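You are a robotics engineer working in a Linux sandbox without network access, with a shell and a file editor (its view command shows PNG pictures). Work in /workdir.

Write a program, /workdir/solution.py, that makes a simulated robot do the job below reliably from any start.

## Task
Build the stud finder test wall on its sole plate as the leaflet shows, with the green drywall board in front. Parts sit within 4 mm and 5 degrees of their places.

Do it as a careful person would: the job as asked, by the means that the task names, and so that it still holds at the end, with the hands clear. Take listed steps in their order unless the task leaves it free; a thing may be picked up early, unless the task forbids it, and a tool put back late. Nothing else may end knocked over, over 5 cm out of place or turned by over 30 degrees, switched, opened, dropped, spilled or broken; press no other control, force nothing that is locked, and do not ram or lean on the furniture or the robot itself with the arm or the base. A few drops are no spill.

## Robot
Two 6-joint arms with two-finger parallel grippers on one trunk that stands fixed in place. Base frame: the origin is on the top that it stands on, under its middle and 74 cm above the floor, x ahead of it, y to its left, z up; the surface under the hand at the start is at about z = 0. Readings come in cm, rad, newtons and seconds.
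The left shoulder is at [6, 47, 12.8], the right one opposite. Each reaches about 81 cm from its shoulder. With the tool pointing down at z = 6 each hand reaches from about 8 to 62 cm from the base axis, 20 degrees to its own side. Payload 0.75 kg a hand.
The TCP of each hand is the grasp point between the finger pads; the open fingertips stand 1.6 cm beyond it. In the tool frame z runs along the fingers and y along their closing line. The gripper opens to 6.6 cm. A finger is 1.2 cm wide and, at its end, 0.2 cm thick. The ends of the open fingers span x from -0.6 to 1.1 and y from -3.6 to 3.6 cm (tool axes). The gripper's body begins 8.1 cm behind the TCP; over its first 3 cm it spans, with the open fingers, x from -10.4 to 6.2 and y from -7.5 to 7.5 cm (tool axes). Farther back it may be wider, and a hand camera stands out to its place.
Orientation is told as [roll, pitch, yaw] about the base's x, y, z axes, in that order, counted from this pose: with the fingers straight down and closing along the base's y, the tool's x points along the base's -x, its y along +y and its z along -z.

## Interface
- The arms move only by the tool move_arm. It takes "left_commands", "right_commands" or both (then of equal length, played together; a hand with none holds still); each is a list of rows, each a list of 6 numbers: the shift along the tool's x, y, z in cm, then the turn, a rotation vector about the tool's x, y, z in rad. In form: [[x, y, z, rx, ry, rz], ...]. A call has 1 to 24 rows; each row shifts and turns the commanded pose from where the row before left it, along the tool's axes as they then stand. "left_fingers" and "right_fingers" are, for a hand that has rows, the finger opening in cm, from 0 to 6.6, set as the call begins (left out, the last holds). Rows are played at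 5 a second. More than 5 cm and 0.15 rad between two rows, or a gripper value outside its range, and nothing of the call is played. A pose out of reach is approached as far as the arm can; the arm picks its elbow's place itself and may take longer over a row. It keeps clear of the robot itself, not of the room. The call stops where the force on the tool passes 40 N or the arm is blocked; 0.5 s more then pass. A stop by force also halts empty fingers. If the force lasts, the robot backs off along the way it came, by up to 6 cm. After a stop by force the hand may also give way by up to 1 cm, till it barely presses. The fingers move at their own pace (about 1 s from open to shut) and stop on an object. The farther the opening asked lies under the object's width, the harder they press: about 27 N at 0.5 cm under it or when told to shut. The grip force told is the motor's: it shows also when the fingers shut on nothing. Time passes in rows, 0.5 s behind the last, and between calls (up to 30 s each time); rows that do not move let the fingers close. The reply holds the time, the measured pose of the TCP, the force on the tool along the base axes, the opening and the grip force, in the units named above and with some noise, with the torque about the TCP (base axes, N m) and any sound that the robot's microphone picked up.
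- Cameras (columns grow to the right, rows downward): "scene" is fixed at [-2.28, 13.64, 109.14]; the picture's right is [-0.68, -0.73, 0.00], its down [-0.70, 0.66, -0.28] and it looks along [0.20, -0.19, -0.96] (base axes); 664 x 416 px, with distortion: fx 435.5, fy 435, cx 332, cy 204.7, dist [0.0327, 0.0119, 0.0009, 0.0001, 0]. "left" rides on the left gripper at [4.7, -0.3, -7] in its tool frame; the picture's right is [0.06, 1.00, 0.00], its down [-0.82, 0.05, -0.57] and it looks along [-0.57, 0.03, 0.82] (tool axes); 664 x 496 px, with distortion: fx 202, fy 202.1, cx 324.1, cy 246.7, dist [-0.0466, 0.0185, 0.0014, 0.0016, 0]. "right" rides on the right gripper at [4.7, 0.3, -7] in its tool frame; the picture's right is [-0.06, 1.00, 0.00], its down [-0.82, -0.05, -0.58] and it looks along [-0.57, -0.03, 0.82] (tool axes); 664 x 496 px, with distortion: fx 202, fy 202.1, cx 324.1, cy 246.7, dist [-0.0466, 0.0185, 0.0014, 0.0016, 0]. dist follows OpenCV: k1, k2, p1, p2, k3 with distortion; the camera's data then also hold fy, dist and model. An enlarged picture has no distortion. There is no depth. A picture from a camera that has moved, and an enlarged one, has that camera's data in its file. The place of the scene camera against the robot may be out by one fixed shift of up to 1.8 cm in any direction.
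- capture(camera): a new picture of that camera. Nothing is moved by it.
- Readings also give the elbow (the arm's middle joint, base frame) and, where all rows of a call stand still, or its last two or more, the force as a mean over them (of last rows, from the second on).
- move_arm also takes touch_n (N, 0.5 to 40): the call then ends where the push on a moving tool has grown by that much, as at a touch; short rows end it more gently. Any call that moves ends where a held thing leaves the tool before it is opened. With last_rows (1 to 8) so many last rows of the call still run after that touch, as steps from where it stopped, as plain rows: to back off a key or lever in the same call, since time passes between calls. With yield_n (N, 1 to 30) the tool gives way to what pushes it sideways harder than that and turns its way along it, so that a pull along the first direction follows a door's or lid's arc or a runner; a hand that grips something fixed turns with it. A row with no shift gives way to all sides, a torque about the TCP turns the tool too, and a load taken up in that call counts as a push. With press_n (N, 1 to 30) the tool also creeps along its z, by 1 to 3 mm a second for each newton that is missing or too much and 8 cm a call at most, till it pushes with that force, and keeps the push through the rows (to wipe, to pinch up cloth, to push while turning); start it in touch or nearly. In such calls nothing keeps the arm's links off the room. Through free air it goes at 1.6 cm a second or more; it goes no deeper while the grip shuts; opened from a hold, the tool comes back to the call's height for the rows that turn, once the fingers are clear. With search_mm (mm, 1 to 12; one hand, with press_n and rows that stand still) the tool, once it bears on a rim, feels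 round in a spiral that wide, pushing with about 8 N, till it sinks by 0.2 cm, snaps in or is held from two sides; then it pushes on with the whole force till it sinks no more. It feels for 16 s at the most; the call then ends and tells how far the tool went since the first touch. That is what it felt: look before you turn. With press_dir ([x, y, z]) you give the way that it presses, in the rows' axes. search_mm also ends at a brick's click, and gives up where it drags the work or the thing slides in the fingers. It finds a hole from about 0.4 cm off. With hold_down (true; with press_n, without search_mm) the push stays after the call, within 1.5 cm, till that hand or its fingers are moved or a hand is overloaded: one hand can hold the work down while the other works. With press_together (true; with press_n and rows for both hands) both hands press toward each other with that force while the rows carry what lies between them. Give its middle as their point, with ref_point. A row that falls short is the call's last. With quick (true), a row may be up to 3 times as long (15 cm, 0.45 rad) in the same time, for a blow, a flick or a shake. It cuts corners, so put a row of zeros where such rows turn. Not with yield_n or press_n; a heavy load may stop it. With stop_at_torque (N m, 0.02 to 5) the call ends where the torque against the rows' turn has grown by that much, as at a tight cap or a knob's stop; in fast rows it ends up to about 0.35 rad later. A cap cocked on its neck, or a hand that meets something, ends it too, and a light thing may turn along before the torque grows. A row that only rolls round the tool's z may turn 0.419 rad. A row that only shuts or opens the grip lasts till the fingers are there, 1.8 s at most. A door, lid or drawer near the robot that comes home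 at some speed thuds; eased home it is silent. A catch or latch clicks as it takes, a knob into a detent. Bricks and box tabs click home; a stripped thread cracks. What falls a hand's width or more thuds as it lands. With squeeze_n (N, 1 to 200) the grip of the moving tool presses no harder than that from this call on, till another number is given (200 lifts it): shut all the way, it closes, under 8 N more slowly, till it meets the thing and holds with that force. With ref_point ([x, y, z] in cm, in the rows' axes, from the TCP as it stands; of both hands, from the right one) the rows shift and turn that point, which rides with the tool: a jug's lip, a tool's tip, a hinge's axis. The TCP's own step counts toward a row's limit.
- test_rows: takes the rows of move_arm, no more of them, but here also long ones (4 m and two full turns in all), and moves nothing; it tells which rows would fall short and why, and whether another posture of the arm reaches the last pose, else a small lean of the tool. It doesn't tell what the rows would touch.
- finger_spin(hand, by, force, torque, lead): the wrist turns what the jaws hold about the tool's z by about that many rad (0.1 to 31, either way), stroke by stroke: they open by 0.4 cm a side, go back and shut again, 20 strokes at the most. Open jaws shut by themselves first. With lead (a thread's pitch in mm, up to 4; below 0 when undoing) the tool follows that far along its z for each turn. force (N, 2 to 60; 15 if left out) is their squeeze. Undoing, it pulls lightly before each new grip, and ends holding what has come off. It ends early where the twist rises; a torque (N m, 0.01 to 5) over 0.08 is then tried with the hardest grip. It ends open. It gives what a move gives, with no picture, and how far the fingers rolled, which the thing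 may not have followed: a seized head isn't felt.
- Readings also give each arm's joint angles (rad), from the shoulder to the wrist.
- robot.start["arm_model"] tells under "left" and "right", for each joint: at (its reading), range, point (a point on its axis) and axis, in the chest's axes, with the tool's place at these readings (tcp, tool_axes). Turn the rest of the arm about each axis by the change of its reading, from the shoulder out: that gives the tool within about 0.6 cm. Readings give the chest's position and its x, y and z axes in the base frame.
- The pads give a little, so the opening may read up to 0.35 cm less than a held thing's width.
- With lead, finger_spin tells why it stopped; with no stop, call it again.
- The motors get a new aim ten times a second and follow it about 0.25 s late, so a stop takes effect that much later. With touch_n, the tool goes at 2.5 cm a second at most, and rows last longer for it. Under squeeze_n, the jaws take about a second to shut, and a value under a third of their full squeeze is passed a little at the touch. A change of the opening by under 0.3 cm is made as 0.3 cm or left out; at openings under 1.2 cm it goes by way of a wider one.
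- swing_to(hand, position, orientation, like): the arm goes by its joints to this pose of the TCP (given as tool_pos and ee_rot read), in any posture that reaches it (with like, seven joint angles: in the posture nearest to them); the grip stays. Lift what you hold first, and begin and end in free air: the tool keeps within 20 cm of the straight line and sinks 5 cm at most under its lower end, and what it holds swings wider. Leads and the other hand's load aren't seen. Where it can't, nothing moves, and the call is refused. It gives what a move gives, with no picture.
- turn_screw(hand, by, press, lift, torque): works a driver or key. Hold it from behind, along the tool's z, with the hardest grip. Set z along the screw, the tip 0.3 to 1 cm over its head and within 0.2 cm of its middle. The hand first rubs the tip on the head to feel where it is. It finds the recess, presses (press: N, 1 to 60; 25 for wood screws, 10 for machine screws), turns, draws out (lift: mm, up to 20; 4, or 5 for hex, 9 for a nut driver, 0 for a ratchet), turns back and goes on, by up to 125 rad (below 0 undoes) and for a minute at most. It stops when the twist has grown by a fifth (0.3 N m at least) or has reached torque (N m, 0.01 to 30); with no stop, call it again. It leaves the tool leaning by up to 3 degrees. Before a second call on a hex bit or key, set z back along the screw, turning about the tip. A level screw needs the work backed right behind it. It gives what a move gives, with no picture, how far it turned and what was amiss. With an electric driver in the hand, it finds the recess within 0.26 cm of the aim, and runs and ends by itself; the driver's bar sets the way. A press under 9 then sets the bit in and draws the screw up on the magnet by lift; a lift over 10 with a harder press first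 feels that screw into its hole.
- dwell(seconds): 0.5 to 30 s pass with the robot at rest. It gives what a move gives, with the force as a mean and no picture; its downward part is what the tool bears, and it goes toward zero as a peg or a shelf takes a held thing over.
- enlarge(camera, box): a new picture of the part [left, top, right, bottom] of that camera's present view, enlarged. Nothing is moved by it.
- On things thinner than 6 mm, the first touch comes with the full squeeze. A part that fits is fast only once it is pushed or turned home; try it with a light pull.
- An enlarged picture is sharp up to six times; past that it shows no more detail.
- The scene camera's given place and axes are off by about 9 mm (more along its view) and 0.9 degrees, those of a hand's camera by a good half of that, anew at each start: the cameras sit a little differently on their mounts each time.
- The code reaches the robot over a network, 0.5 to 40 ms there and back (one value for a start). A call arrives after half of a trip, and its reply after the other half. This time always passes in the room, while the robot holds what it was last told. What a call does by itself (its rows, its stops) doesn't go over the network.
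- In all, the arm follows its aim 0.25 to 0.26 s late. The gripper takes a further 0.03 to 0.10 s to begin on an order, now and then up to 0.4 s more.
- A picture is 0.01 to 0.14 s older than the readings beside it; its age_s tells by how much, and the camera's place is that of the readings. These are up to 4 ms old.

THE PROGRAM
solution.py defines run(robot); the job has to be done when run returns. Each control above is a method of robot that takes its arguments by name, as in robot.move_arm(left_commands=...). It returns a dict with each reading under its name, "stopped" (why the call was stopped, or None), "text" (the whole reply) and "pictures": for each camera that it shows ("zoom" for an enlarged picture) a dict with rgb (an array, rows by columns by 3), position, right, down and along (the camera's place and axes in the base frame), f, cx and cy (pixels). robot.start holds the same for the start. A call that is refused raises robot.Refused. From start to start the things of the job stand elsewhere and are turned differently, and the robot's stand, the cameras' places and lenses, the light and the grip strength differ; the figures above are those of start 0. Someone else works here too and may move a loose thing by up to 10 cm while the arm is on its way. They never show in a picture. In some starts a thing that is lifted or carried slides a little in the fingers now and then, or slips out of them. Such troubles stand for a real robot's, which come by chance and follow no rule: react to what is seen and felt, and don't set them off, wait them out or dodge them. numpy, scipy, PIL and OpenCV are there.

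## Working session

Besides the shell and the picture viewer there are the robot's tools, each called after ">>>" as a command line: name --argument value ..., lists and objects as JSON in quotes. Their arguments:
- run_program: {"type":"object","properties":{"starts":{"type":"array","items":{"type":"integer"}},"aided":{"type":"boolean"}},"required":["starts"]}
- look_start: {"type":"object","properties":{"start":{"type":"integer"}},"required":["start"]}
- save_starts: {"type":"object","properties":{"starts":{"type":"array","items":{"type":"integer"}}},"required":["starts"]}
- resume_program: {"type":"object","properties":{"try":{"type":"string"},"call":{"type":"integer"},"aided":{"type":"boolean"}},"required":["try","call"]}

Start 0 reads:
clock: 0.0
left_tool_pos: [28.68, 1.57, 21.68]
left_ee_rot: [0.019, 0.011, -0.009]
left_wrist_force: [0.4, -0.1, 1.0]
left_ft_torque: [0.03, 0.02, 0.02]
left_opening: 6.6
left_grip_force: 0.0
left_joint angles: [1.107, 0.62, 0.0, 0.684, 0.002, 1.861, 1.098]
left_elbow: [15.99, 27.09, 33.79]
right_tool_pos: [38.37, -36.57, 22.01]
right_ee_rot: [-0.005, 0.017, 0.002]
right_wrist_force: [-0.2, 0.7, -0.1]
right_ft_torque: [-0.01, 0.0, 0.01]
right_opening: 6.6
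right_grip_force: 0.1
right_joint angles: [0.311, -0.051, 0.0, 1.658, 0.0, 1.553, 0.309]
right_elbow: [10.2, -45.7, 43.09]
chest position: [-0.01, -0.01, 12.81]
chest axes: [[1.0, -0.0002, 0.0], [0.0002, 1.0, 0.0], [0.0, 0.0, 1.0]]
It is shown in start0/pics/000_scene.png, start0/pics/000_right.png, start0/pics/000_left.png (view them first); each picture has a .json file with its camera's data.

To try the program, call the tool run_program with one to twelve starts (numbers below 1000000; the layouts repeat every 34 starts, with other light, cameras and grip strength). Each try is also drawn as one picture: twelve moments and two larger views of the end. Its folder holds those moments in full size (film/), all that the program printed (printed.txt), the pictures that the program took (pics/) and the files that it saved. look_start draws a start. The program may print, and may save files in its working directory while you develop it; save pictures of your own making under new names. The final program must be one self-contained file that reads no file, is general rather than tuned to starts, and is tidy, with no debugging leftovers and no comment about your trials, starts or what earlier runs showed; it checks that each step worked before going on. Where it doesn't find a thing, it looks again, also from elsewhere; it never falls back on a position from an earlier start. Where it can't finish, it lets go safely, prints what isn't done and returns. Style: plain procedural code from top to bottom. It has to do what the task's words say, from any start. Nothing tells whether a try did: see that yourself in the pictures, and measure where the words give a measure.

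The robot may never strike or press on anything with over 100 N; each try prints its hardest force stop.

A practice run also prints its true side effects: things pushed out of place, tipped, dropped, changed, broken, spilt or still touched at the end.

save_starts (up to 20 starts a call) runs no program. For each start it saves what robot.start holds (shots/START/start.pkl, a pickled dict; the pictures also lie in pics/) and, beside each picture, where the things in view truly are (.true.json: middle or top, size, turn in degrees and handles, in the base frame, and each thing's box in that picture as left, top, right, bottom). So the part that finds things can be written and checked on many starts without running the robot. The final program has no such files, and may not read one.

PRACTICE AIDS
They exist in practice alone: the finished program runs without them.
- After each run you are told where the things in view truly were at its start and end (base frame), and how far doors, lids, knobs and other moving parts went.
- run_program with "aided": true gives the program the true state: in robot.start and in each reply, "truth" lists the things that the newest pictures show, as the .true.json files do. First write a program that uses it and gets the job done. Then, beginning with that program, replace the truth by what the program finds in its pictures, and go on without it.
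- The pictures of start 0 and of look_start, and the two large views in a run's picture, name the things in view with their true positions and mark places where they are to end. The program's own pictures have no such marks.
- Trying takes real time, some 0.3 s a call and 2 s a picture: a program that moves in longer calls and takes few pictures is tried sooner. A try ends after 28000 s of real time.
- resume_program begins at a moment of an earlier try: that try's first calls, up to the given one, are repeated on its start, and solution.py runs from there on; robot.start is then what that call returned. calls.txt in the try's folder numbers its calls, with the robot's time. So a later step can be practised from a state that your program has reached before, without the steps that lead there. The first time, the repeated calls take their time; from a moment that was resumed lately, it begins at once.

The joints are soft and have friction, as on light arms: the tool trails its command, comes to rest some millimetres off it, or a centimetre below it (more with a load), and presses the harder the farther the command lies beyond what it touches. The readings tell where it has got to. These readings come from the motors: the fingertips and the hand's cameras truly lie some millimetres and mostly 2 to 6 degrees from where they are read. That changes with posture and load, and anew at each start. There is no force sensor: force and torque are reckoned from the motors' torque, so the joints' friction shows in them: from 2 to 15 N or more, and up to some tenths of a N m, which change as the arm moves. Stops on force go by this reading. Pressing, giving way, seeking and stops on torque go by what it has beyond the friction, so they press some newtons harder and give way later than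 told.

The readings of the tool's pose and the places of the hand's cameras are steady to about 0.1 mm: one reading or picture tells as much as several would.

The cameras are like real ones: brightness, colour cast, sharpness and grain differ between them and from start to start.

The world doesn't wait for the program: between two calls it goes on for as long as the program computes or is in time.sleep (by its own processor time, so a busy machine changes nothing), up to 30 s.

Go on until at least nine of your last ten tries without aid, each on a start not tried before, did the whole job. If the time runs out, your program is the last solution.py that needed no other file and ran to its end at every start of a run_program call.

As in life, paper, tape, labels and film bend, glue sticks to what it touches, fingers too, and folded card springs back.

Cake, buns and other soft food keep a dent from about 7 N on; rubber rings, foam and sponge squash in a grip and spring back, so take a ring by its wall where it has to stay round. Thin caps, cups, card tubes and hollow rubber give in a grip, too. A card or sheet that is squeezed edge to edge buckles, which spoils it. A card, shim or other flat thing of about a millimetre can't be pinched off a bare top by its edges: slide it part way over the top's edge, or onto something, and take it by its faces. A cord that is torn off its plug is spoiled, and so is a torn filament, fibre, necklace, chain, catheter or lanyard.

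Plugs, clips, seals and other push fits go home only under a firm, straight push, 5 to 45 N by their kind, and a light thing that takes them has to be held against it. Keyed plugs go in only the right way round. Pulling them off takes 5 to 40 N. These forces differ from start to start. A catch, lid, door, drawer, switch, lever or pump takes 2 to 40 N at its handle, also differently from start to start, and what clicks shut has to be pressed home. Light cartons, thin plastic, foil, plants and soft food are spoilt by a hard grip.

```bash
cd /workdir && ls -laR . | head -50 && cat start0/pics/*.json
```

```text
.:
total 16
drwxr-xr-x  4 agent agent 4096 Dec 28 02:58 .
drwxr-xr-x 22 root  root  4096 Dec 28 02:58 ..
drwxr-xr-x  2 agent agent 4096 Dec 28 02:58 pics
drwxr-xr-x  3 agent agent 4096 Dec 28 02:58 start0

./pics:
total 8
drwxr-xr-x 2 agent agent 4096 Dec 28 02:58 .
drwxr-xr-x 4 agent agent 4096 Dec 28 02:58 ..

./start0:
total 12
drwxr-xr-x 3 agent agent 4096 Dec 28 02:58 .
drwxr-xr-x 4 agent agent 4096 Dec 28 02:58 ..
drwxr-xr-x 2 agent agent 4096 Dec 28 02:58 pics

./start0/pics:
total 1240
drwxr-xr-x 2 agent agent   4096 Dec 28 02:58 .
drwxr-xr-x 3 agent agent   4096 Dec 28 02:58 ..
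-rw-r--r-- 1 agent agent    272 Jan  1  1970 000_left.json
-rw-r--r-- 1 agent agent 490931 Jan  1  1970 000_left.png
-rw-r--r-- 1 agent agent    274 Jan  1  1970 000_right.json
-rw-r--r-- 1 agent agent 359257 Jan  1  1970 000_right.png
-rw-r--r-- 1 agent agent    273 Jan  1  1970 000_scene.json
-rw-r--r-- 1 agent agent 396330 Jan  1  1970 000_scene.png
{"position": [24.01, 1.28, 28.77], "right": [-0.0495, 0.9985, 0.0218], "down": [0.8234, 0.0284, 0.5668], "along": [0.5653, 0.0461, -0.8236], "f": 202.0, "cx": 324.1, "cy": 246.7, "fy": 202.1, "dist": [-0.0466, 0.0185, 0.0014, 0.0016, 0], "model": "radial", "age_s": 0.037}{"position": [33.69, -36.27, 29.16], "right": [0.0587, 0.9982, -0.0049], "down": [0.8267, -0.0459, 0.5608], "along": [0.5596, -0.037, -0.8279], "f": 202.0, "cx": 324.1, "cy": 246.7, "fy": 202.1, "dist": [-0.0466, 0.0185, 0.0014, 0.0016, 0], "model": "radial", "age_s": 0.05}{"position": [-2.28, 13.64, 109.14], "right": [-0.6849, -0.7287, 0.0], "down": [-0.7001, 0.658, -0.2771], "along": [0.2019, -0.1898, -0.9608], "f": 435.5, "cx": 332.0, "cy": 204.7, "fy": 435.0, "dist": [0.0327, 0.0119, 0.0009, 0.0001, 0], "model": "radial", "age_s": 0.063}
```

View /workdir/start0/pics/000_scene.png

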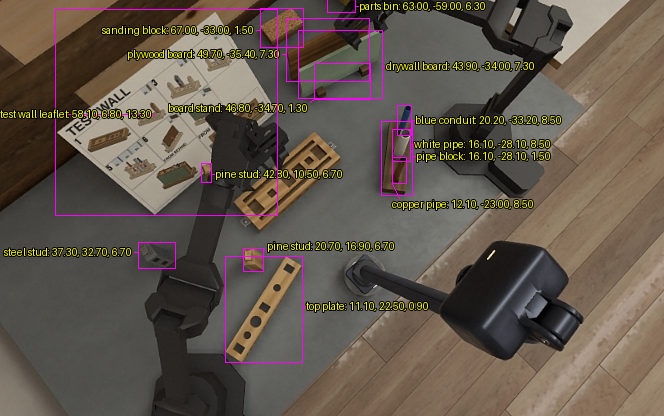

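View /workdir/start0/pics/000_right.png

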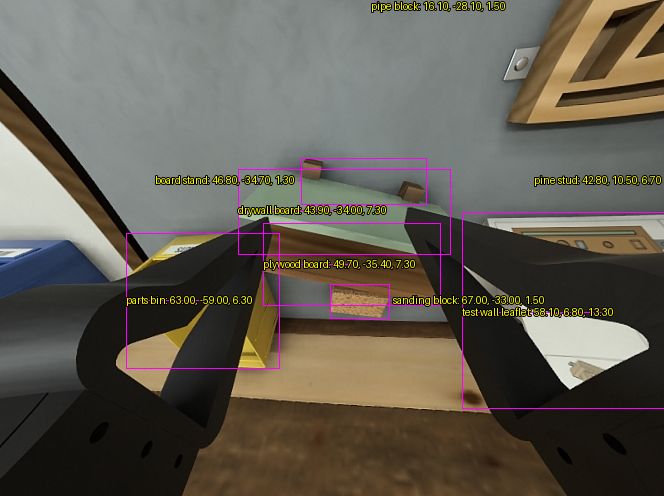

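View /workdir/start0/pics/000_left.png

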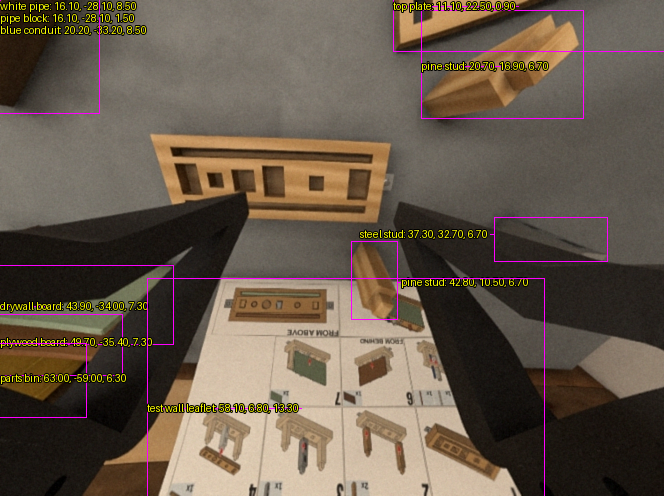

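>>> save_starts --starts '[0,1,2,3,4,5,6,7,8,9,10,11,12,13,14,15,16,17,18,19]'

```text
shots/0: start.pkl, pics/000_scene.true.json, pics/000_right.true.json, pics/000_left.true.json
shots/1: start.pkl, pics/000_scene.true.json, pics/000_right.true.json, pics/000_left.true.json
shots/2: start.pkl, pics/000_scene.true.json, pics/000_right.true.json, pics/000_left.true.json
shots/3: start.pkl, pics/000_scene.true.json, pics/000_right.true.json, pics/000_left.true.json
shots/4: start.pkl, pics/000_scene.true.json, pics/000_right.true.json, pics/000_left.true.json
shots/5: start.pkl, pics/000_scene.true.json, pics/000_right.true.json, pics/000_left.true.json
shots/6: start.pkl, pics/000_scene.true.json, pics/000_right.true.json, pics/000_left.true.json
shots/7: start.pkl, pics/000_scene.true.json, pics/000_right.true.json, pics/000_left.true.json
shots/8: start.pkl, pics/000_scene.true.json, pics/000_right.true.json, pics/000_left.true.json
shots/9: start.pkl, pics/000_scene.true.json, pics/000_right.true.json, pics/000_left.true.json
shots/10: start.pkl, pics/000_scene.true.json, pics/000_right.true.json, pics/000_left.true.json
shots/11: start.pkl, pics/000_scene.true.json, pics/000_right.true.json, pics/000_left.true.json
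shots/12: start.pkl, pics/000_scene.true.json, pics/000_right.true.json, pics/000_left.true.json
shots/13: start.pkl, pics/000_scene.true.json, pics/000_right.true.json, pics/000_left.true.json
shots/14: start.pkl, pics/000_scene.true.json, pics/000_right.true.json, pics/000_left.true.json
shots/15: start.pkl, pics/000_scene.true.json, pics/000_right.true.json, pics/000_left.true.json
shots/16: start.pkl, pics/000_scene.true.json, pics/000_right.true.json, pics/000_left.true.json
shots/17: start.pkl, pics/000_scene.true.json, pics/000_right.true.json, pics/000_left.true.json
shots/18: start.pkl, pics/000_scene.true.json, pics/000_right.true.json, pics/000_left.true.json
shots/19: start.pkl, pics/000_scene.true.json, pics/000_right.true.json, pics/000_left.true.json
```

```bash
cd /workdir && nproc && free -g && python3 -c "
import cv2, scipy, numpy, PIL, sys
print(cv2.__version__, scipy.__version__, numpy.__version__, PIL.__version__, sys.version)"; pip list 2>/dev/null | head -60
```

```text
2
               total        used        free      shared  buff/cache   available
Mem:               3           0           3           0           0           3
Swap:              0           0           0
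4.12.0 1.16.1 2.3.5 12.3.0 3.13.15 (main, Aug  5 2026, 12:25:43) [GCC 15.3.0]
```

```bash
cd /workdir && ls -R shots/0 && cat shots/0/pics/000_scene.true.json && python3 -c "
import pickle
s=pickle.load(open('shots/0/start.pkl','rb'))
for k,v in s.items():
    if k=='pictures':
        for c,p in v.items():
            print(c,{a:(b if a!='rgb' else b.shape) for a,b in p.items()})
    else: print(k,':',v)
"
```

```text
shots/0:
pics
start.pkl

shots/0/pics:
000_left.json
000_left.png
000_left.true.json
000_right.json
000_right.png
000_right.true.json
000_scene.json
000_scene.png
000_scene.true.json
{"time_s": 0.0, "things": [{"name": "pine stud", "centre": [20.7, 16.9, 6.7], "size": [2.6, 3.8, 13.3], "yaw": -128.0, "tilt": 0, "foot_top_z": [0.0, 13.3], "box": [243, 248, 263, 271]}, {"name": "steel stud", "centre": [37.3, 32.7, 6.7], "size": [2.6, 3.8, 13.3], "yaw": -95.0, "tilt": 0, "foot_top_z": [0.0, 13.3], "box": [138, 242, 175, 268]}, {"name": "pine stud", "centre": [42.8, 10.5, 6.7], "size": [2.6, 3.8, 13.3], "yaw": -111.0, "tilt": 0, "foot_top_z": [0.0, 13.3], "box": [201, 163, 211, 182]}, {"name": "top plate", "centre": [11.1, 22.5, 0.9], "size": [26.0, 4.6, 1.8], "yaw": 105.0, "tilt": 0, "foot_top_z": [0.0, 1.8], "box": [225, 256, 302, 362]}, {"name": "copper pipe", "centre": [12.1, -23.0, 8.5], "size": [1.6, 1.6, 15.8], "yaw": -51.0, "tilt": 0, "foot_top_z": [0.6, 16.4], "box": [392, 157, 406, 183]}, {"name": "white pipe", "centre": [16.1, -28.1, 8.5], "size": [2.5, 2.4, 15.8], "yaw": -51.0, "tilt": 0, "foot_top_z": [0.6, 16.4], "box": [392, 129, 410, 161]}, {"name": "blue conduit", "centre": [20.2, -33.2, 8.5], "size": [1.6, 1.6, 15.8], "yaw": -51.0, "tilt": 0, "foot_top_z": [0.6, 16.4], "box": [397, 105, 411, 135]}, {"name": "drywall board", "centre": [43.9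, -34.0, 7.3], "size": [24.0, 0.9, 13.0], "yaw": -104.0, "tilt": 0, "foot_top_z": [0.8, 13.8], "box": [298, 30, 382, 98]}, {"name": "plywood board", "centre": [49.7, -35.4, 7.3], "size": [24.0, 0.9, 13.0], "yaw": -104.0, "tilt": 0, "foot_top_z": [0.8, 13.8], "box": [286, 18, 369, 81]}, {"name": "board stand", "centre": [46.8, -34.7, 1.3], "size": [16.4, 11.0, 2.6], "yaw": -104.0, "tilt": 0, "foot_top_z": [0.0, 2.6], "box": [314, 63, 370, 99]}, {"name": "pipe block", "centre": [16.1, -28.1, 1.5], "size": [19.0, 6.0, 3.0], "yaw": -51.0, "tilt": 0, "foot_top_z": [0.0, 3.0], "box": [381, 121, 412, 195]}, {"name": "test wall leaflet", "centre": [58.1, 6.8, 13.3], "size": [42.0, 19.3, 26.5], "yaw": -89.0, "tilt": 0, "foot_top_z": [0.0, 26.5], "box": [55, 9, 277, 215]}, {"name": "sanding block", "centre": [67.0, -33.0, 1.5], "size": [11.0, 6.2, 3.0], "yaw": -98.0, "tilt": 0, "foot_top_z": [0.0, 3.0], "box": [260, 8, 303, 47]}, {"name": "parts bin", "centre": [63.0, -59.0, 6.3], "size": [15.0, 23.5, 12.5], "yaw": -86.0, "tilt": 0, "foot_top_z": [0.0, 12.5], "handles": [[51.6, -59.8, 6.5]], "box": [327, -9, 355, 12]}]}stopped : None
text : clock: 0.0
left_tool_pos: [28.68, 1.57, 21.68]
left_ee_rot: [0.019, 0.011, -0.009]
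left_wrist_force: [0.4, -0.1, 1.0]
left_ft_torque: [0.03, 0.02, 0.02]
left_opening: 6.6
left_grip_force: 0.0
left_joint angles: [1.107, 0.62, 0.0, 0.684, 0.002, 1.861, 1.098]
left_elbow: [15.99, 27.09, 33.79]
right_tool_pos: [38.37, -36.57, 22.01]
right_ee_rot: [-0.005, 0.017, 0.002]
right_wrist_force: [-0.2, 0.7, -0.1]
right_ft_torque: [-0.01, 0.0, 0.01]
right_opening: 6.6
right_grip_force: 0.1
right_joint angles: [0.311, -0.051, 0.0, 1.658, 0.0, 1.553, 0.309]
right_elbow: [10.2, -45.7, 43.09]
chest position: [-0.01, -0.01, 12.81]
chest axes: [[1.0, -0.0002, 0.0], [0.0002, 1.0, 0.0], [0.0, 0.0, 1.0]]
clock : 0.0
left_tool_pos : [28.68, 1.57, 21.68]
left_ee_rot : [0.019, 0.011, -0.009]
left_wrist_force : [0.4, -0.1, 1.0]
left_ft_torque : [0.03, 0.02, 0.02]
left_opening : 6.6
left_grip_force : 0.0
left_joint angles : [1.107, 0.62, 0.0, 0.684, 0.002, 1.861, 1.098]
left_elbow : [15.99, 27.09, 33.79]
right_tool_pos : [38.37, -36.57, 22.01]
right_ee_rot : [-0.005, 0.017, 0.002]
right_wrist_force : [-0.2, 0.7, -0.1]
right_ft_torque : [-0.01, 0.0, 0.01]
right_opening : 6.6
right_grip_force : 0.1
right_joint angles : [0.311, -0.051, 0.0, 1.658, 0.0, 1.553, 0.309]
right_elbow : [10.2, -45.7, 43.09]
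chest position : [-0.01, -0.01, 12.81]
chest axes : [[1.0, -0.0002, 0.0], [0.0002, 1.0, 0.0], [0.0, 0.0, 1.0]]
scene {'position': array([ -2.28,  13.64, 109.14]), 'right': array([-0.6849, -0.7287,  0.    ]), 'down': array([-0.7001,  0.658 , -0.2771]), 'along': array([ 0.2019, -0.1898, -0.9608]), 'f': 435.5, 'cx': 332.0, 'cy': 204.7, 'fy': 435.0, 'dist': array([0.0327, 0.0119, 0.0009, 0.0001, 0.    ]), 'model': 'radial', 'age_s': 0.063, 'rgb': (416, 664, 3)}
right {'position': array([ 33.69, -36.27,  29.16]), 'right': array([ 0.0587,  0.9982, -0.0049]), 'down': array([ 0.8267, -0.0459,  0.5608]), 'along': array([ 0.5596, -0.037 , -0.8279]), 'f': 202.0, 'cx': 324.1, 'cy': 246.7, 'fy': 202.1, 'dist': array([-0.0466,  0.0185,  0.0014,  0.0016,  0.    ]), 'model': 'radial', 'age_s': 0.05, 'rgb': (496, 664, 3)}
left {'position': array([24.01,  1.28, 28.77]), 'right': array([-0.0495,  0.9985,  0.0218]), 'down': array([0.8234, 0.0284, 0.5668]), 'along': array([ 0.5653,  0.0461, -0.8236]), 'f': 202.0, 'cx': 324.1, 'cy': 246.7, 'fy': 202.1, 'dist': array([-0.0466,  0.0185,  0.0014,  0.0016,  0.    ]), 'model': 'radial', 'age_s': 0.037, 'rgb': (496, 664, 3)}
arm_model : {'left': {'at': [1.10741, 0.62029, 0.0, 0.68399, 0.00122, 1.86017, 1.09816], 'range': [[-3.05433, 3.05433], [-1.81514, 1.22173], [0.0, 0.0], [0.03491, 3.10669], [-3.05433, 3.05433], [-1.8326, 2.19911], [-3.05433, 3.05433]], 'point': [[6.0, 47.0, -4.8], [6.0, 47.0, 0.0], [6.0, 47.0, 0.0], [15.96, 27.07, 20.95], [24.59, 9.81, 26.22], [28.9, 1.18, 28.85], [28.78, 1.39, 18.38]], 'axis': [[0.0, 0.0, -1.0], [0.8945, 0.447, 0.0], [0.0, 0.0, 0.0], [0.8945, 0.447, 0.0], [-0.4313, 0.8629, -0.2633], [0.8947, 0.4467, -0.0012], [0.0113, -0.0199, 0.9997]], 'slides': [False, False, False, False, False, False, False], 'tcp': [28.68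, 1.57, 8.88], 'tool_axes': [[-0.9999, 0.0087, 0.0107], [0.0089, 0.9998, 0.0198], [-0.0105, 0.0199, -0.9997]]}, 'right': {'at': [0.31154, -0.05131, 0.0, 1.65771, 0.00052, 1.55404, 0.30823], 'range': [[-3.05433, 3.05433], [-1.81514, 1.22173], [0.0, 0.0], [0.03491, 3.10669], [-3.05433, 3.05433], [-1.8326, 2.19911], [-3.05433, 3.05433]], 'point': [[6.0, -47.0, -4.8], [6.0, -47.0, 0.0], [6.0, -47.0, 0.0], [10.19, -45.65, 30.27], [29.22, -39.52, 29.56], [38.73, -36.46, 29.2], [38.54, -36.52, 18.73]], 'axis': [[0.0, 0.0, 1.0], [-0.3065, 0.9519, 0.0], [0.0, 0.0, 0.0], [-0.3065, 0.9519, 0.0], [0.9513, 0.3063, -0.0356], [-0.3065, 0.9519, 0.0005], [-0.018, -0.0052, -0.9998]], 'slides': [False, False, False, False, False, False, False], 'tcp': [38.38, -36.57, 9.23], 'tool_axes': [[-0.9998, -0.0024, 0.0172], [-0.0025, 1.0, -0.0052], [-0.0172, -0.0052, -0.9998]]}}
```

>>> save_starts --starts '[20,21,22,23,24,25,26,27,28,29,30,31,32,33,34,35,36,37,38,39]'

```text
shots/20: start.pkl, pics/000_scene.true.json, pics/000_right.true.json, pics/000_left.true.json
shots/21: start.pkl, pics/000_scene.true.json, pics/000_right.true.json, pics/000_left.true.json
shots/22: start.pkl, pics/000_scene.true.json, pics/000_right.true.json, pics/000_left.true.json
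shots/23: start.pkl, pics/000_scene.true.json, pics/000_right.true.json, pics/000_left.true.json
shots/24: start.pkl, pics/000_scene.true.json, pics/000_right.true.json, pics/000_left.true.json
shots/25: start.pkl, pics/000_scene.true.json, pics/000_right.true.json, pics/000_left.true.json
shots/26: start.pkl, pics/000_scene.true.json, pics/000_right.true.json, pics/000_left.true.json
shots/27: start.pkl, pics/000_scene.true.json, pics/000_right.true.json, pics/000_left.true.json
shots/28: start.pkl, pics/000_scene.true.json, pics/000_right.true.json, pics/000_left.true.json
shots/29: start.pkl, pics/000_scene.true.json, pics/000_right.true.json, pics/000_left.true.json
shots/30: start.pkl, pics/000_scene.true.json, pics/000_right.true.json, pics/000_left.true.json
shots/31: start.pkl, pics/000_scene.true.json, pics/000_right.true.json, pics/000_left.true.json
shots/32: start.pkl, pics/000_scene.true.json, pics/000_right.true.json, pics/000_left.true.json
shots/33: start.pkl, pics/000_scene.true.json, pics/000_right.true.json, pics/000_left.true.json
shots/34: start.pkl, pics/000_scene.true.json, pics/000_right.true.json, pics/000_left.true.json
shots/35: start.pkl, pics/000_scene.true.json, pics/000_right.true.json, pics/000_left.true.json
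shots/36: start.pkl, pics/000_scene.true.json, pics/000_right.true.json, pics/000_left.true.json
shots/37: start.pkl, pics/000_scene.true.json, pics/000_right.true.json, pics/000_left.true.json
shots/38: start.pkl, pics/000_scene.true.json, pics/000_right.true.json, pics/000_left.true.json
shots/39: start.pkl, pics/000_scene.true.json, pics/000_right.true.json, pics/000_left.true.json
```

```bash
cd /workdir && mkdir -p dev && cat > dev/mont.py <<'E'
import sys,cv2,numpy as np
def mont(ims,cols,scale=1.0,labels=None):
    h=max(i.shape[0] for i in ims); w=max(i.shape[1] for i in ims)
    rows=(len(ims)+cols-1)//cols
    M=np.zeros((rows*h,cols*w,3),np.uint8)
    for k,i in enumerate(ims):
        i=i.copy()
        if labels: cv2.putText(i,str(labels[k]),(4,18),0,0.55,(0,255,255),2)
        M[k//cols*h:k//cols*h+i.shape[0],k%cols*w:k%cols*w+i.shape[1]]=i
    if scale!=1: M=cv2.resize(M,None,fx=scale,fy=scale,interpolation=cv2.INTER_AREA if scale<1 else cv2.INTER_CUBIC)
    return M
if __name__=='__main__':
    out=sys.argv[1]; cols=int(sys.argv[2]); sc=float(sys.argv[3]); fs=sys.argv[4:]
    cv2.imwrite(out,mont([cv2.imread(f) for f in fs],cols,sc,[f[-28:] for f in fs]))
E
python3 dev/mont.py /tmp/m1.png 3 1 $(for i in 0 1 2 3 4 5 6 7 8 9 10 11; do echo shots/$i/pics/000_scene.png; done)
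python3 - <<'E'
import json,pickle
for s in range(40):
    t=json.load(open(f'/workdir/shots/{s}/pics/000_scene.true.json'))['things']
    st=pickle.load(open(f'/workdir/shots/{s}/start.pkl','rb'))
    print(s,' | '.join(f"{x['name'][:9]} {x['centre'][0]:.0f},{x['centre'][1]:.0f},{x['yaw']:.0f}" for x in t if x['name'] not in('board stand','pipe block')))
E
```

```text
0 pine stud 21,17,-128 | steel stu 37,33,-95 | pine stud 43,10,-111 | top plate 11,22,105 | copper pi 12,-23,-51 | white pip 16,-28,-51 | blue cond 20,-33,-51 | drywall b 44,-34,-104 | plywood b 50,-35,-104 | test wall 58,7,-89 | sanding b 67,-33,-98 | parts bin 63,-59,-86
1 pine stud 36,29,109 | steel stu 42,35,-124 | pine stud 42,9,-88 | top plate 15,25,7 | copper pi 16,-20,-121 | white pip 13,-25,-121 | blue cond 10,-31,-121 | drywall b 45,-33,-89 | plywood b 51,-33,-89 | test wall 59,6,-86 | sanding b 67,-33,-98
2 pine stud 43,14,-80 | steel stu 40,22,-76 | pine stud 20,12,-98 | top plate 28,34,-178 | copper pi 19,-13,-102 | white pip 18,-20,-102 | blue cond 17,-26,-102 | drywall b 41,-36,-68 | plywood b 47,-34,-68 | test wall 61,2,-93 | sanding b 67,-33,-98
3 pine stud 31,29,-97 | steel stu 31,36,68 | pine stud 33,18,-134 | top plate 18,25,-62 | copper pi 16,-22,-68 | white pip 18,-28,-68 | blue cond 20,-34,-68 | drywall b 33,-38,-102 | plywood b 39,-39,-102 | test wall 49,6,-83 | sanding b 67,-33,-98
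4 pine stud 25,18,-127 | steel stu 28,30,-112 | pine stud 33,15,-43 | top plate 13,18,-116 | copper pi 19,-36,-64 | white pip 22,-42,-63 | blue cond 25,-48,-64 | drywall b 39,-31,-106 | plywood b 44,-32,-106 | sanding b 67,-38,-98 | parts bin 63,-64,-86 | test wall 50,8,-92
5 pine stud 19,31,-74 | steel stu 28,44,-117 | pine stud 36,21,15 | top plate 2,24,0 | copper pi 16,-20,-110 | white pip 14,-26,-110 | blue cond 12,-33,-110 | drywall b 30,-27,-102 | plywood b 36,-28,-102 | test wall 54,9,-76 | sanding b 62,-28,-98
6 pine stud 39,24,-66 | steel stu 44,30,-61 | pine stud 42,11,-49 | top plate 20,33,70 | copper pi 16,-19,-119 | white pip 12,-25,-119 | blue cond 9,-31,-119 | drywall b 42,-35,-56 | plywood b 47,-31,-56 | test wall 59,2,-82 | sanding b 67,-33,-98 | parts bin 63,-59,-86
7 pine stud 21,33,-89 | steel stu 30,57,-80 | pine stud 33,43,18 | top plate 21,50,-77 | copper pi 15,1,-74 | white pip 17,-6,-74 | blue cond 19,-12,-74 | drywall b 30,-20,-92 | plywood b 36,-20,-92 | test wall 54,24,-87 | sanding b 67,-13,-98
8 pine stud 24,18,10 | steel stu 32,37,-97 | pine stud 36,18,-99 | top plate 11,20,-82 | copper pi 12,-23,-59 | white pip 16,-29,-59 | blue cond 19,-35,-59 | drywall b 37,-24,-124 | plywood b 42,-27,-124 | test wall 56,14,-72
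9 pine stud 31,25,-71 | steel stu 39,37,-83 | pine stud 25,18,5 | top plate 8,22,49 | copper pi 24,-30,-97 | white pip 23,-36,-97 | blue cond 22,-42,-99 | drywall b 37,-33,-125 | plywood b 42,-37,-125 | test wall 56,10,-89 | parts bin 63,-59,-86 | sanding b 67,-33,-98
10 pine stud 38,30,59 | steel stu 30,37,-63 | pine stud 21,10,-58 | top plate 11,22,-79 | copper pi 10,-16,-64 | white pip 13,-22,-64 | blue cond 16,-28,-64 | drywall b 39,-36,-90 | plywood b 45,-35,-90 | test wall 58,2,-78
11 pine stud 42,5,-95 | steel stu 40,13,-163 | pine stud 34,10,-172 | top plate 20,21,-74 | copper pi 26,-40,-87 | white pip 27,-47,-87 | blue cond 27,-53,-87 | drywall b 38,-40,-83 | plywood b 44,-40,-83 | sanding b 67,-43,-98
12 pine stud 35,51,-100 | steel stu 43,49,-150 | pine stud 21,30,-47 | top plate 20,52,-85 | copper pi 22,-11,-118 | white pip 19,-17,-118 | blue cond 16,-23,-118 | drywall b 40,-9,-122 | plywood b 45,-12,-122 | test wall 60,32,-98 | sanding b 67,-13,-98
13 pine stud 24,29,-96 | steel stu 33,34,-67 | pine stud 34,18,-80 | top plate 12,23,-63 | copper pi 14,-23,-65 | white pip 17,-28,-65 | blue cond 20,-34,-65 | drywall b 40,-34,-113 | plywood b 46,-36,-113 | test wall 52,14,-96
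14 pine stud 24,31,-82 | steel stu 22,39,-113 | pine stud 20,22,-136 | top plate -3,27,-31 | copper pi 4,-14,-84 | white pip 5,-20,-84 | blue cond 5,-26,-84 | drywall b 26,-33,-85 | plywood b 32,-33,-85 | test wall 45,20,-69 | sanding b 57,-28,-98 | parts bin 53,-54,-86
15 pine stud 23,25,-10 | steel stu 36,30,162 | pine stud 18,17,-39 | top plate 3,23,128 | copper pi 12,-19,-80 | white pip 13,-25,-80 | blue cond 14,-32,-80 | drywall b 36,-39,-117 | plywood b 42,-42,-117 | test wall 55,2,-103 | sanding b 62,-38,-98 | parts bin 58,-64,-86
16 pine stud 28,34,-58 | steel stu 34,27,-115 | pine stud 36,13,-129 | top plate 6,22,-55 | copper pi 7,-11,-77 | white pip 9,-18,-77 | blue cond 10,-24,-77 | drywall b 37,-32,-88 | plywood b 43,-32,-88 | test wall 56,19,-88 | sanding b 62,-28,-98
17 pine stud 33,34,-79 | steel stu 23,41,-115 | pine stud 25,20,-55 | top plate 9,29,-152 | copper pi 9,-20,-57 | white pip 13,-25,-57 | blue cond 16,-31,-57 | drywall b 36,-23,-122 | plywood b 41,-26,-122 | parts bin 63,-54,-86 | test wall 60,4,-91 | sanding b 67,-28,-98
18 pine stud 34,20,-65 | steel stu 43,27,52 | pine stud 41,3,170 | top plate 18,21,59 | copper pi 29,-41,-122 | white pip 26,-46,-122 | blue cond 22,-52,-122 | drywall b 42,-47,-83 | plywood b 48,-46,-83 | test wall 55,-9,-90
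19 pine stud 34,29,-87 | steel stu 40,26,57 | pine stud 30,19,-94 | top plate 20,27,-78 | copper pi 15,-17,-93 | white pip 15,-24,-93 | blue cond 14,-30,-93 | drywall b 35,-40,-59 | plywood b 40,-37,-59 | test wall 57,2,-84 | sanding b 67,-33,-98 | parts bin 63,-59,-86
20 pine stud 39,27,-86 | steel stu 35,33,-176 | pine stud 25,21,-112 | top plate 9,20,86 | copper pi 18,-15,-89 | white pip 18,-21,-89 | blue cond 18,-28,-89 | drywall b 36,-32,-91 | plywood b 42,-32,-91 | test wall 54,16,-91
21 pine stud 35,15,-68 | steel stu 34,37,-136 | pine stud 27,16,-154 | top plate 20,25,-89 | copper pi 18,-17,-114 | white pip 15,-23,-114 | blue cond 12,-29,-114 | drywall b 39,-34,-84 | plywood b 45,-33,-84 | test wall 52,14,-87 | sanding b 67,-33,-98
22 pine stud 27,16,-95 | steel stu 41,25,-104 | pine stud 41,12,-108 | top plate 14,26,-121 | copper pi 28,-24,-113 | white pip 26,-30,-113 | blue cond 23,-36,-113 | drywall b 40,-38,-86 | plywood b 46,-37,-86 | test wall 56,5,-92 | sanding b 67,-33,-98
23 pine stud 33,20,-86 | steel stu 15,31,-17 | pine stud 28,29,-45 | top plate 2,23,-118 | copper pi 2,-15,-73 | white pip 4,-21,-73 | blue cond 6,-28,-73 | drywall b 29,-26,-85 | plywood b 35,-26,-85 | test wall 50,16,-94 | sanding b 57,-28,-98
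24 pine stud 29,22,-86 | steel stu 26,32,-34 | pine stud 28,15,-44 | top plate 12,25,66 | copper pi 18,-34,-72 | white pip 20,-41,-71 | blue cond 22,-47,-72 | drywall b 39,-37,-98 | plywood b 45,-37,-98 | sanding b 62,-38,-98
25 pine stud 25,29,-14 | steel stu 46,37,-97 | pine stud 40,25,55 | top plate 10,26,-115 | copper pi 25,-20,-128 | white pip 21,-25,-128 | blue cond 17,-30,-128 | drywall b 38,-23,-92 | plywood b 44,-23,-92 | test wall 61,6,-88 | sanding b 67,-23,-98
26 pine stud 16,16,-29 | steel stu 23,34,-54 | pine stud 23,18,-111 | top plate 1,21,-119 | copper pi 8,-19,-69 | white pip 10,-25,-69 | blue cond 13,-31,-69 | drywall b 28,-35,-80 | plywood b 34,-34,-80 | test wall 44,5,-101 | sanding b 57,-33,-98 | parts bin 53,-59,-86
27 pine stud 35,23,-78 | steel stu 46,29,-119 | pine stud 20,9,28 | top plate 24,28,-75 | copper pi 13,-20,-81 | white pip 14,-26,-81 | blue cond 15,-33,-81 | drywall b 41,-39,-83 | plywood b 47,-38,-83 | test wall 55,1,-72
28 pine stud 22,21,-110 | steel stu 28,42,-104 | pine stud 29,26,42 | top plate 15,23,-90 | copper pi 6,-14,-69 | white pip 9,-20,-69 | blue cond 11,-26,-69 | drywall b 31,-29,-105 | plywood b 37,-30,-105 | test wall 49,16,-73 | sanding b 62,-28,-98 | parts bin 58,-54,-86
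29 pine stud 29,16,-80 | steel stu 33,36,-69 | pine stud 30,26,-145 | top plate 17,24,-116 | copper pi 14,-19,-111 | white pip 11,-25,-111 | blue cond 9,-31,-111 | drywall b 36,-32,-83 | plywood b 42,-32,-83 | test wall 55,11,-88 | sanding b 67,-33,-98 | parts bin 63,-59,-86
30 pine stud 27,29,-60 | steel stu 40,32,117 | pine stud 32,19,-67 | top plate 13,22,-61 | copper pi 29,-24,-113 | white pip 27,-30,-113 | blue cond 24,-36,-113 | drywall b 46,-33,-121 | plywood b 51,-36,-121 | test wall 55,4,-96 | sanding b 67,-33,-98 | parts bin 63,-59,-86
31 pine stud 23,26,-66 | steel stu 41,36,122 | pine stud 32,21,-121 | top plate 11,26,-114 | copper pi 24,-23,-95 | white pip 24,-29,-95 | blue cond 23,-36,-95 | drywall b 39,-32,-92 | plywood b 45,-32,-92 | test wall 58,9,-78 | sanding b 67,-33,-98
32 pine stud 40,23,-76 | steel stu 29,35,0 | pine stud 30,23,83 | top plate 11,21,70 | copper pi 24,-24,-99 | white pip 23,-31,-99 | blue cond 22,-37,-99 | drywall b 41,-36,-58 | plywood b 46,-33,-58 | test wall 58,10,-100 | sanding b 67,-33,-98
33 pine stud 20,11,-74 | steel stu 31,23,-97 | pine stud 39,5,169 | top plate 11,19,98 | copper pi 26,-34,-73 | white pip 28,-40,-73 | blue cond 30,-46,-73 | drywall b 44,-45,-83 | plywood b 49,-44,-83 | sanding b 67,-43,-98
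34 pine stud 21,17,-128 | steel stu 37,33,-95 | pine stud 43,10,-111 | top plate 11,22,105 | copper pi 12,-23,-51 | white pip 16,-28,-51 | blue cond 20,-33,-51 | drywall b 44,-34,-104 | plywood b 50,-35,-104 | test wall 58,7,-89 | sanding b 67,-33,-98
35 pine stud 36,29,109 | steel stu 42,35,-124 | pine stud 42,9,-88 | top plate 15,25,7 | copper pi 16,-20,-121 | white pip 13,-25,-121 | blue cond 10,-31,-121 | drywall b 45,-33,-89 | plywood b 51,-33,-89 | test wall 59,6,-86 | sanding b 67,-33,-98
36 pine stud 43,14,-80 | steel stu 40,22,-76 | pine stud 20,12,-98 | top plate 28,34,-178 | copper pi 19,-13,-102 | white pip 18,-20,-102 | blue cond 17,-26,-102 | drywall b 41,-36,-68 | plywood b 47,-34,-68 | test wall 61,2,-93
37 pine stud 31,29,-97 | steel stu 31,36,68 | pine stud 33,18,-134 | top plate 18,25,-62 | copper pi 16,-22,-68 | white pip 18,-28,-68 | blue cond 20,-34,-68 | drywall b 33,-38,-102 | plywood b 39,-39,-102 | test wall 49,6,-83 | sanding b 67,-33,-98
38 pine stud 25,18,-127 | steel stu 28,30,-112 | pine stud 33,15,-43 | top plate 13,18,-116 | copper pi 19,-36,-64 | white pip 22,-42,-63 | blue cond 25,-48,-64 | drywall b 39,-31,-106 | plywood b 44,-32,-106 | test wall 50,8,-92
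39 pine stud 19,31,-74 | steel stu 28,44,-117 | pine stud 36,21,15 | top plate 2,24,0 | copper pi 16,-20,-110 | white pip 14,-26,-110 | blue cond 12,-33,-110 | drywall b 30,-27,-102 | plywood b 36,-28,-102 | test wall 54,9,-76 | sanding b 62,-28,-98 | parts bin 58,-54,-86
```

View /tmp/m1.png

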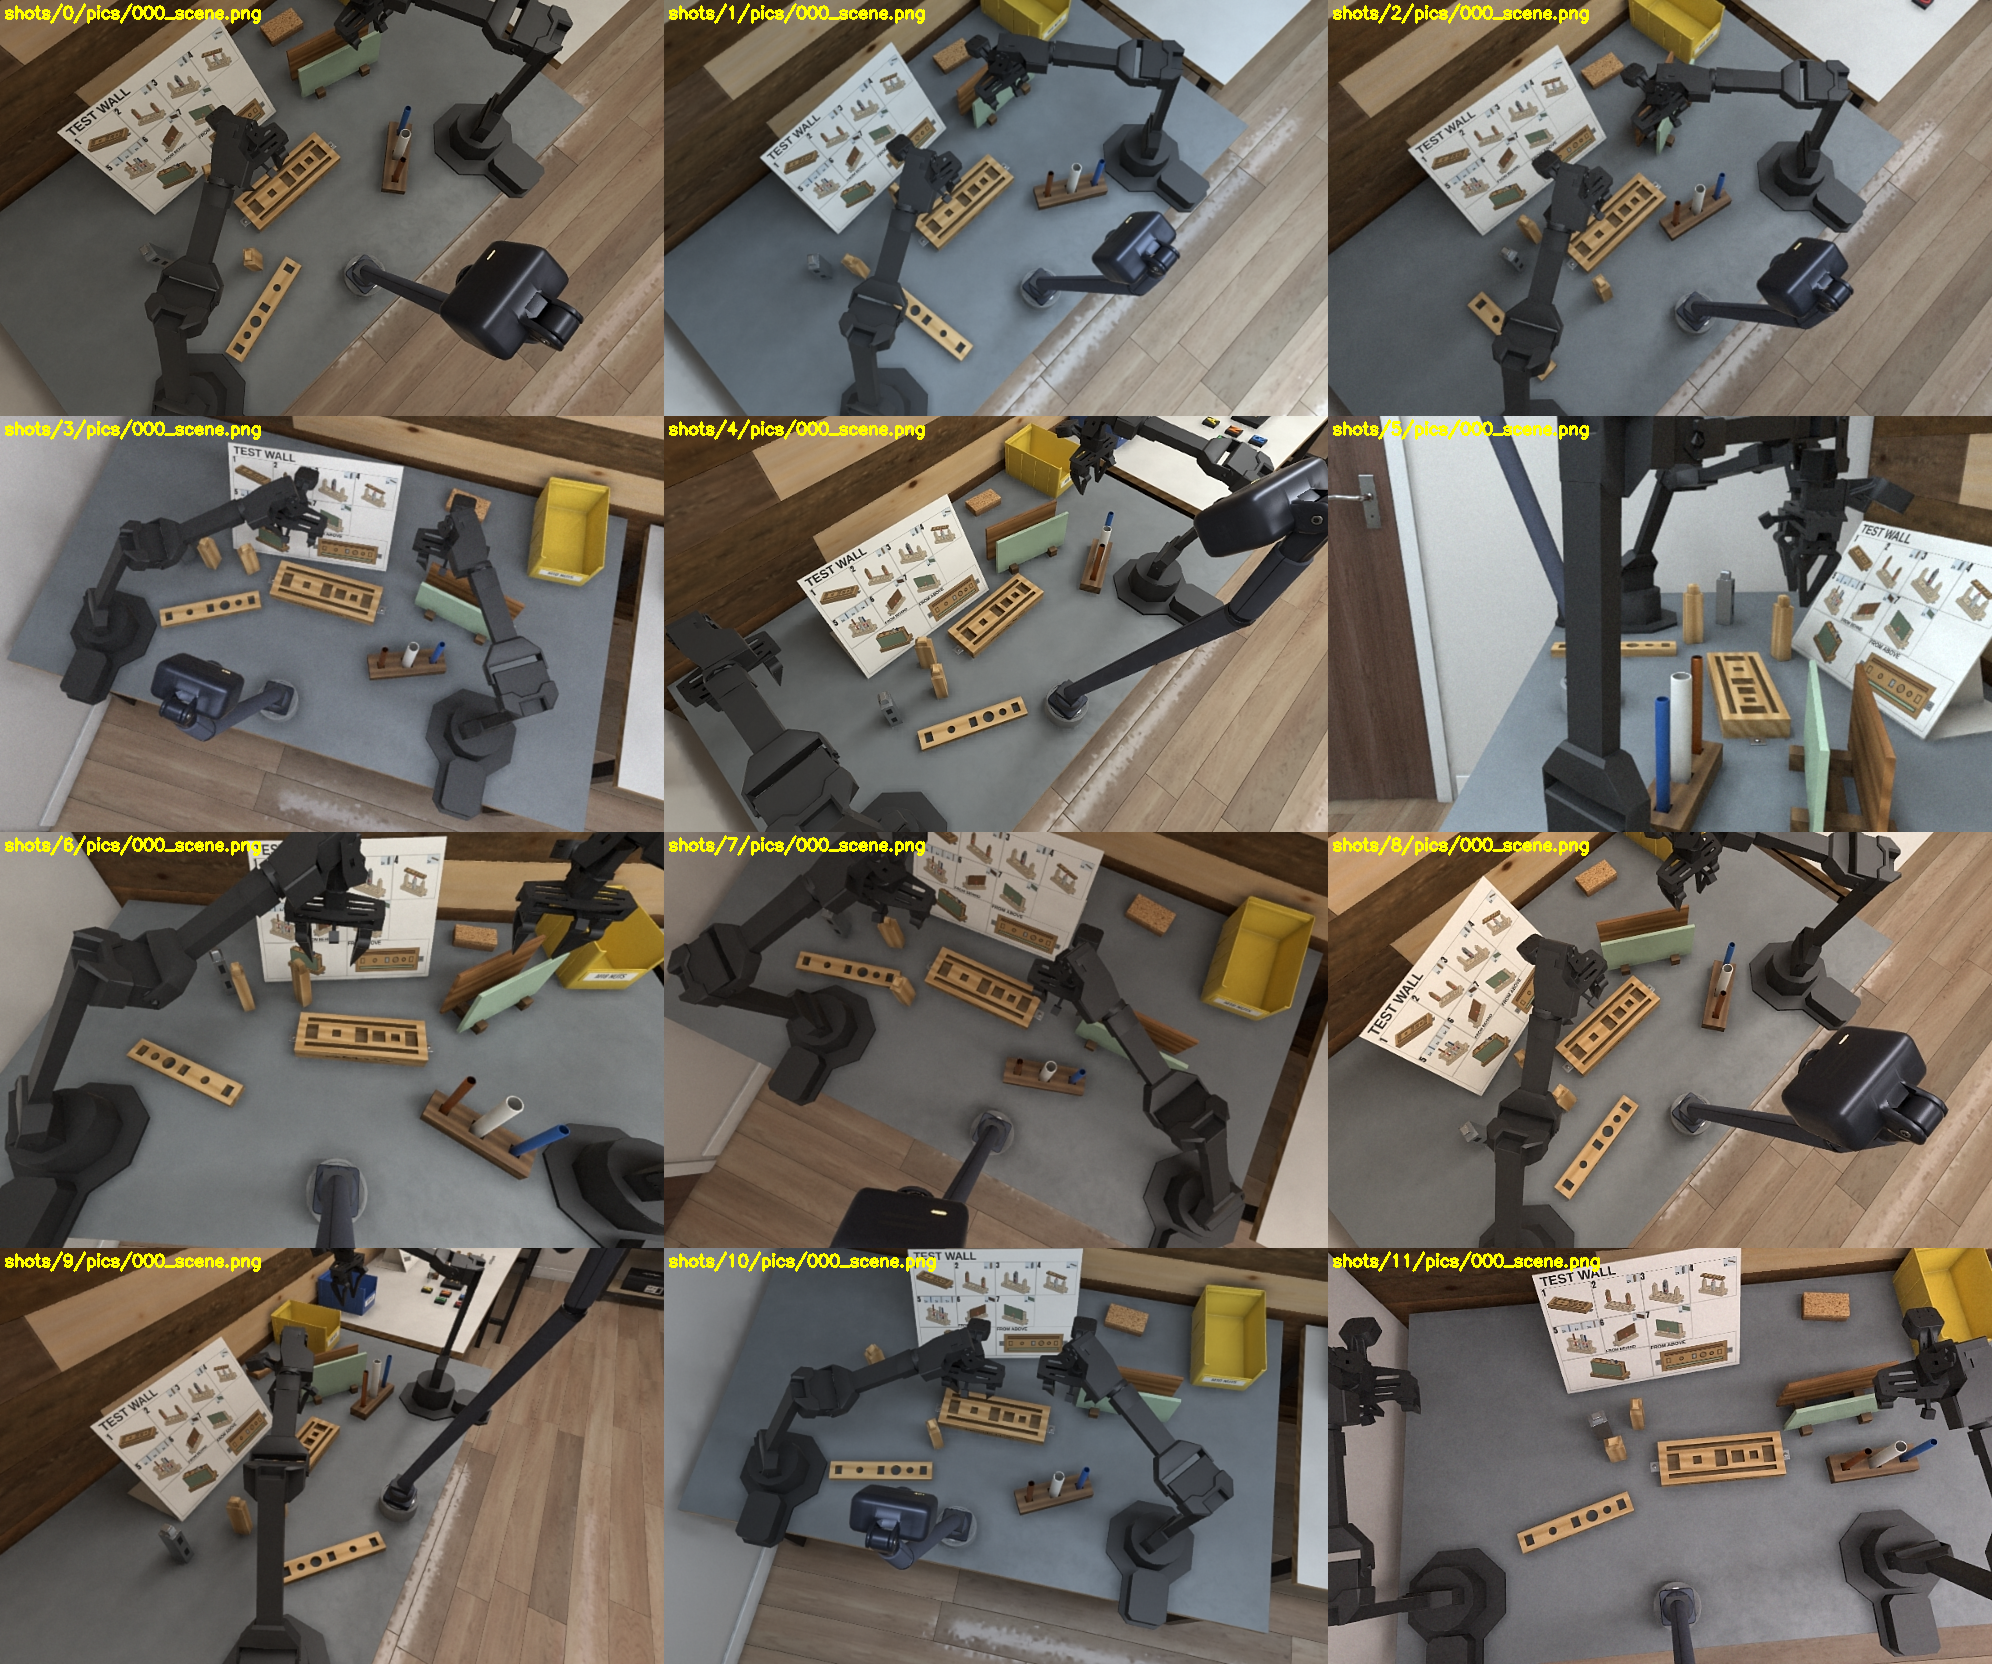

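```bash
cd /workdir && python3 dev/mont.py /tmp/m2.png 4 0.75 $(for i in $(seq 12 35); do echo shots/$i/pics/000_scene.png; done)
cat > solution.py <<'E'
import numpy as np, cv2
def run(robot):
    r=robot.enlarge(camera='scene',box=[120,15,340,165])
    print(r['text'])
    print({k:v for k,v in r['pictures']['zoom'].items() if k!='rgb'}, r['pictures']['zoom']['rgb'].shape)
    r=robot.enlarge(camera='scene',box=[130,70,240,140])
    r=robot.enlarge(camera='scene',box=[130,120,240,190])
    r=robot.enlarge(camera='scene',box=[210,60,320,130])
    r=robot.enlarge(camera='scene',box=[210,110,320,180])
    r=robot.enlarge(camera='scene',box=[170,170,280,240])
    r=robot.enlarge(camera='scene',box=[270,150,390,250])
    r=robot.enlarge(camera='scene',box=[245,270,375,345])
    r=robot.enlarge(camera='scene',box=[200,210,310,320])
    r=robot.enlarge(camera='scene',box=[310,75,460,185])
    print(robot.start.keys())
    print(robot.start.get('truth'))
E
```

```text
(no output)
```

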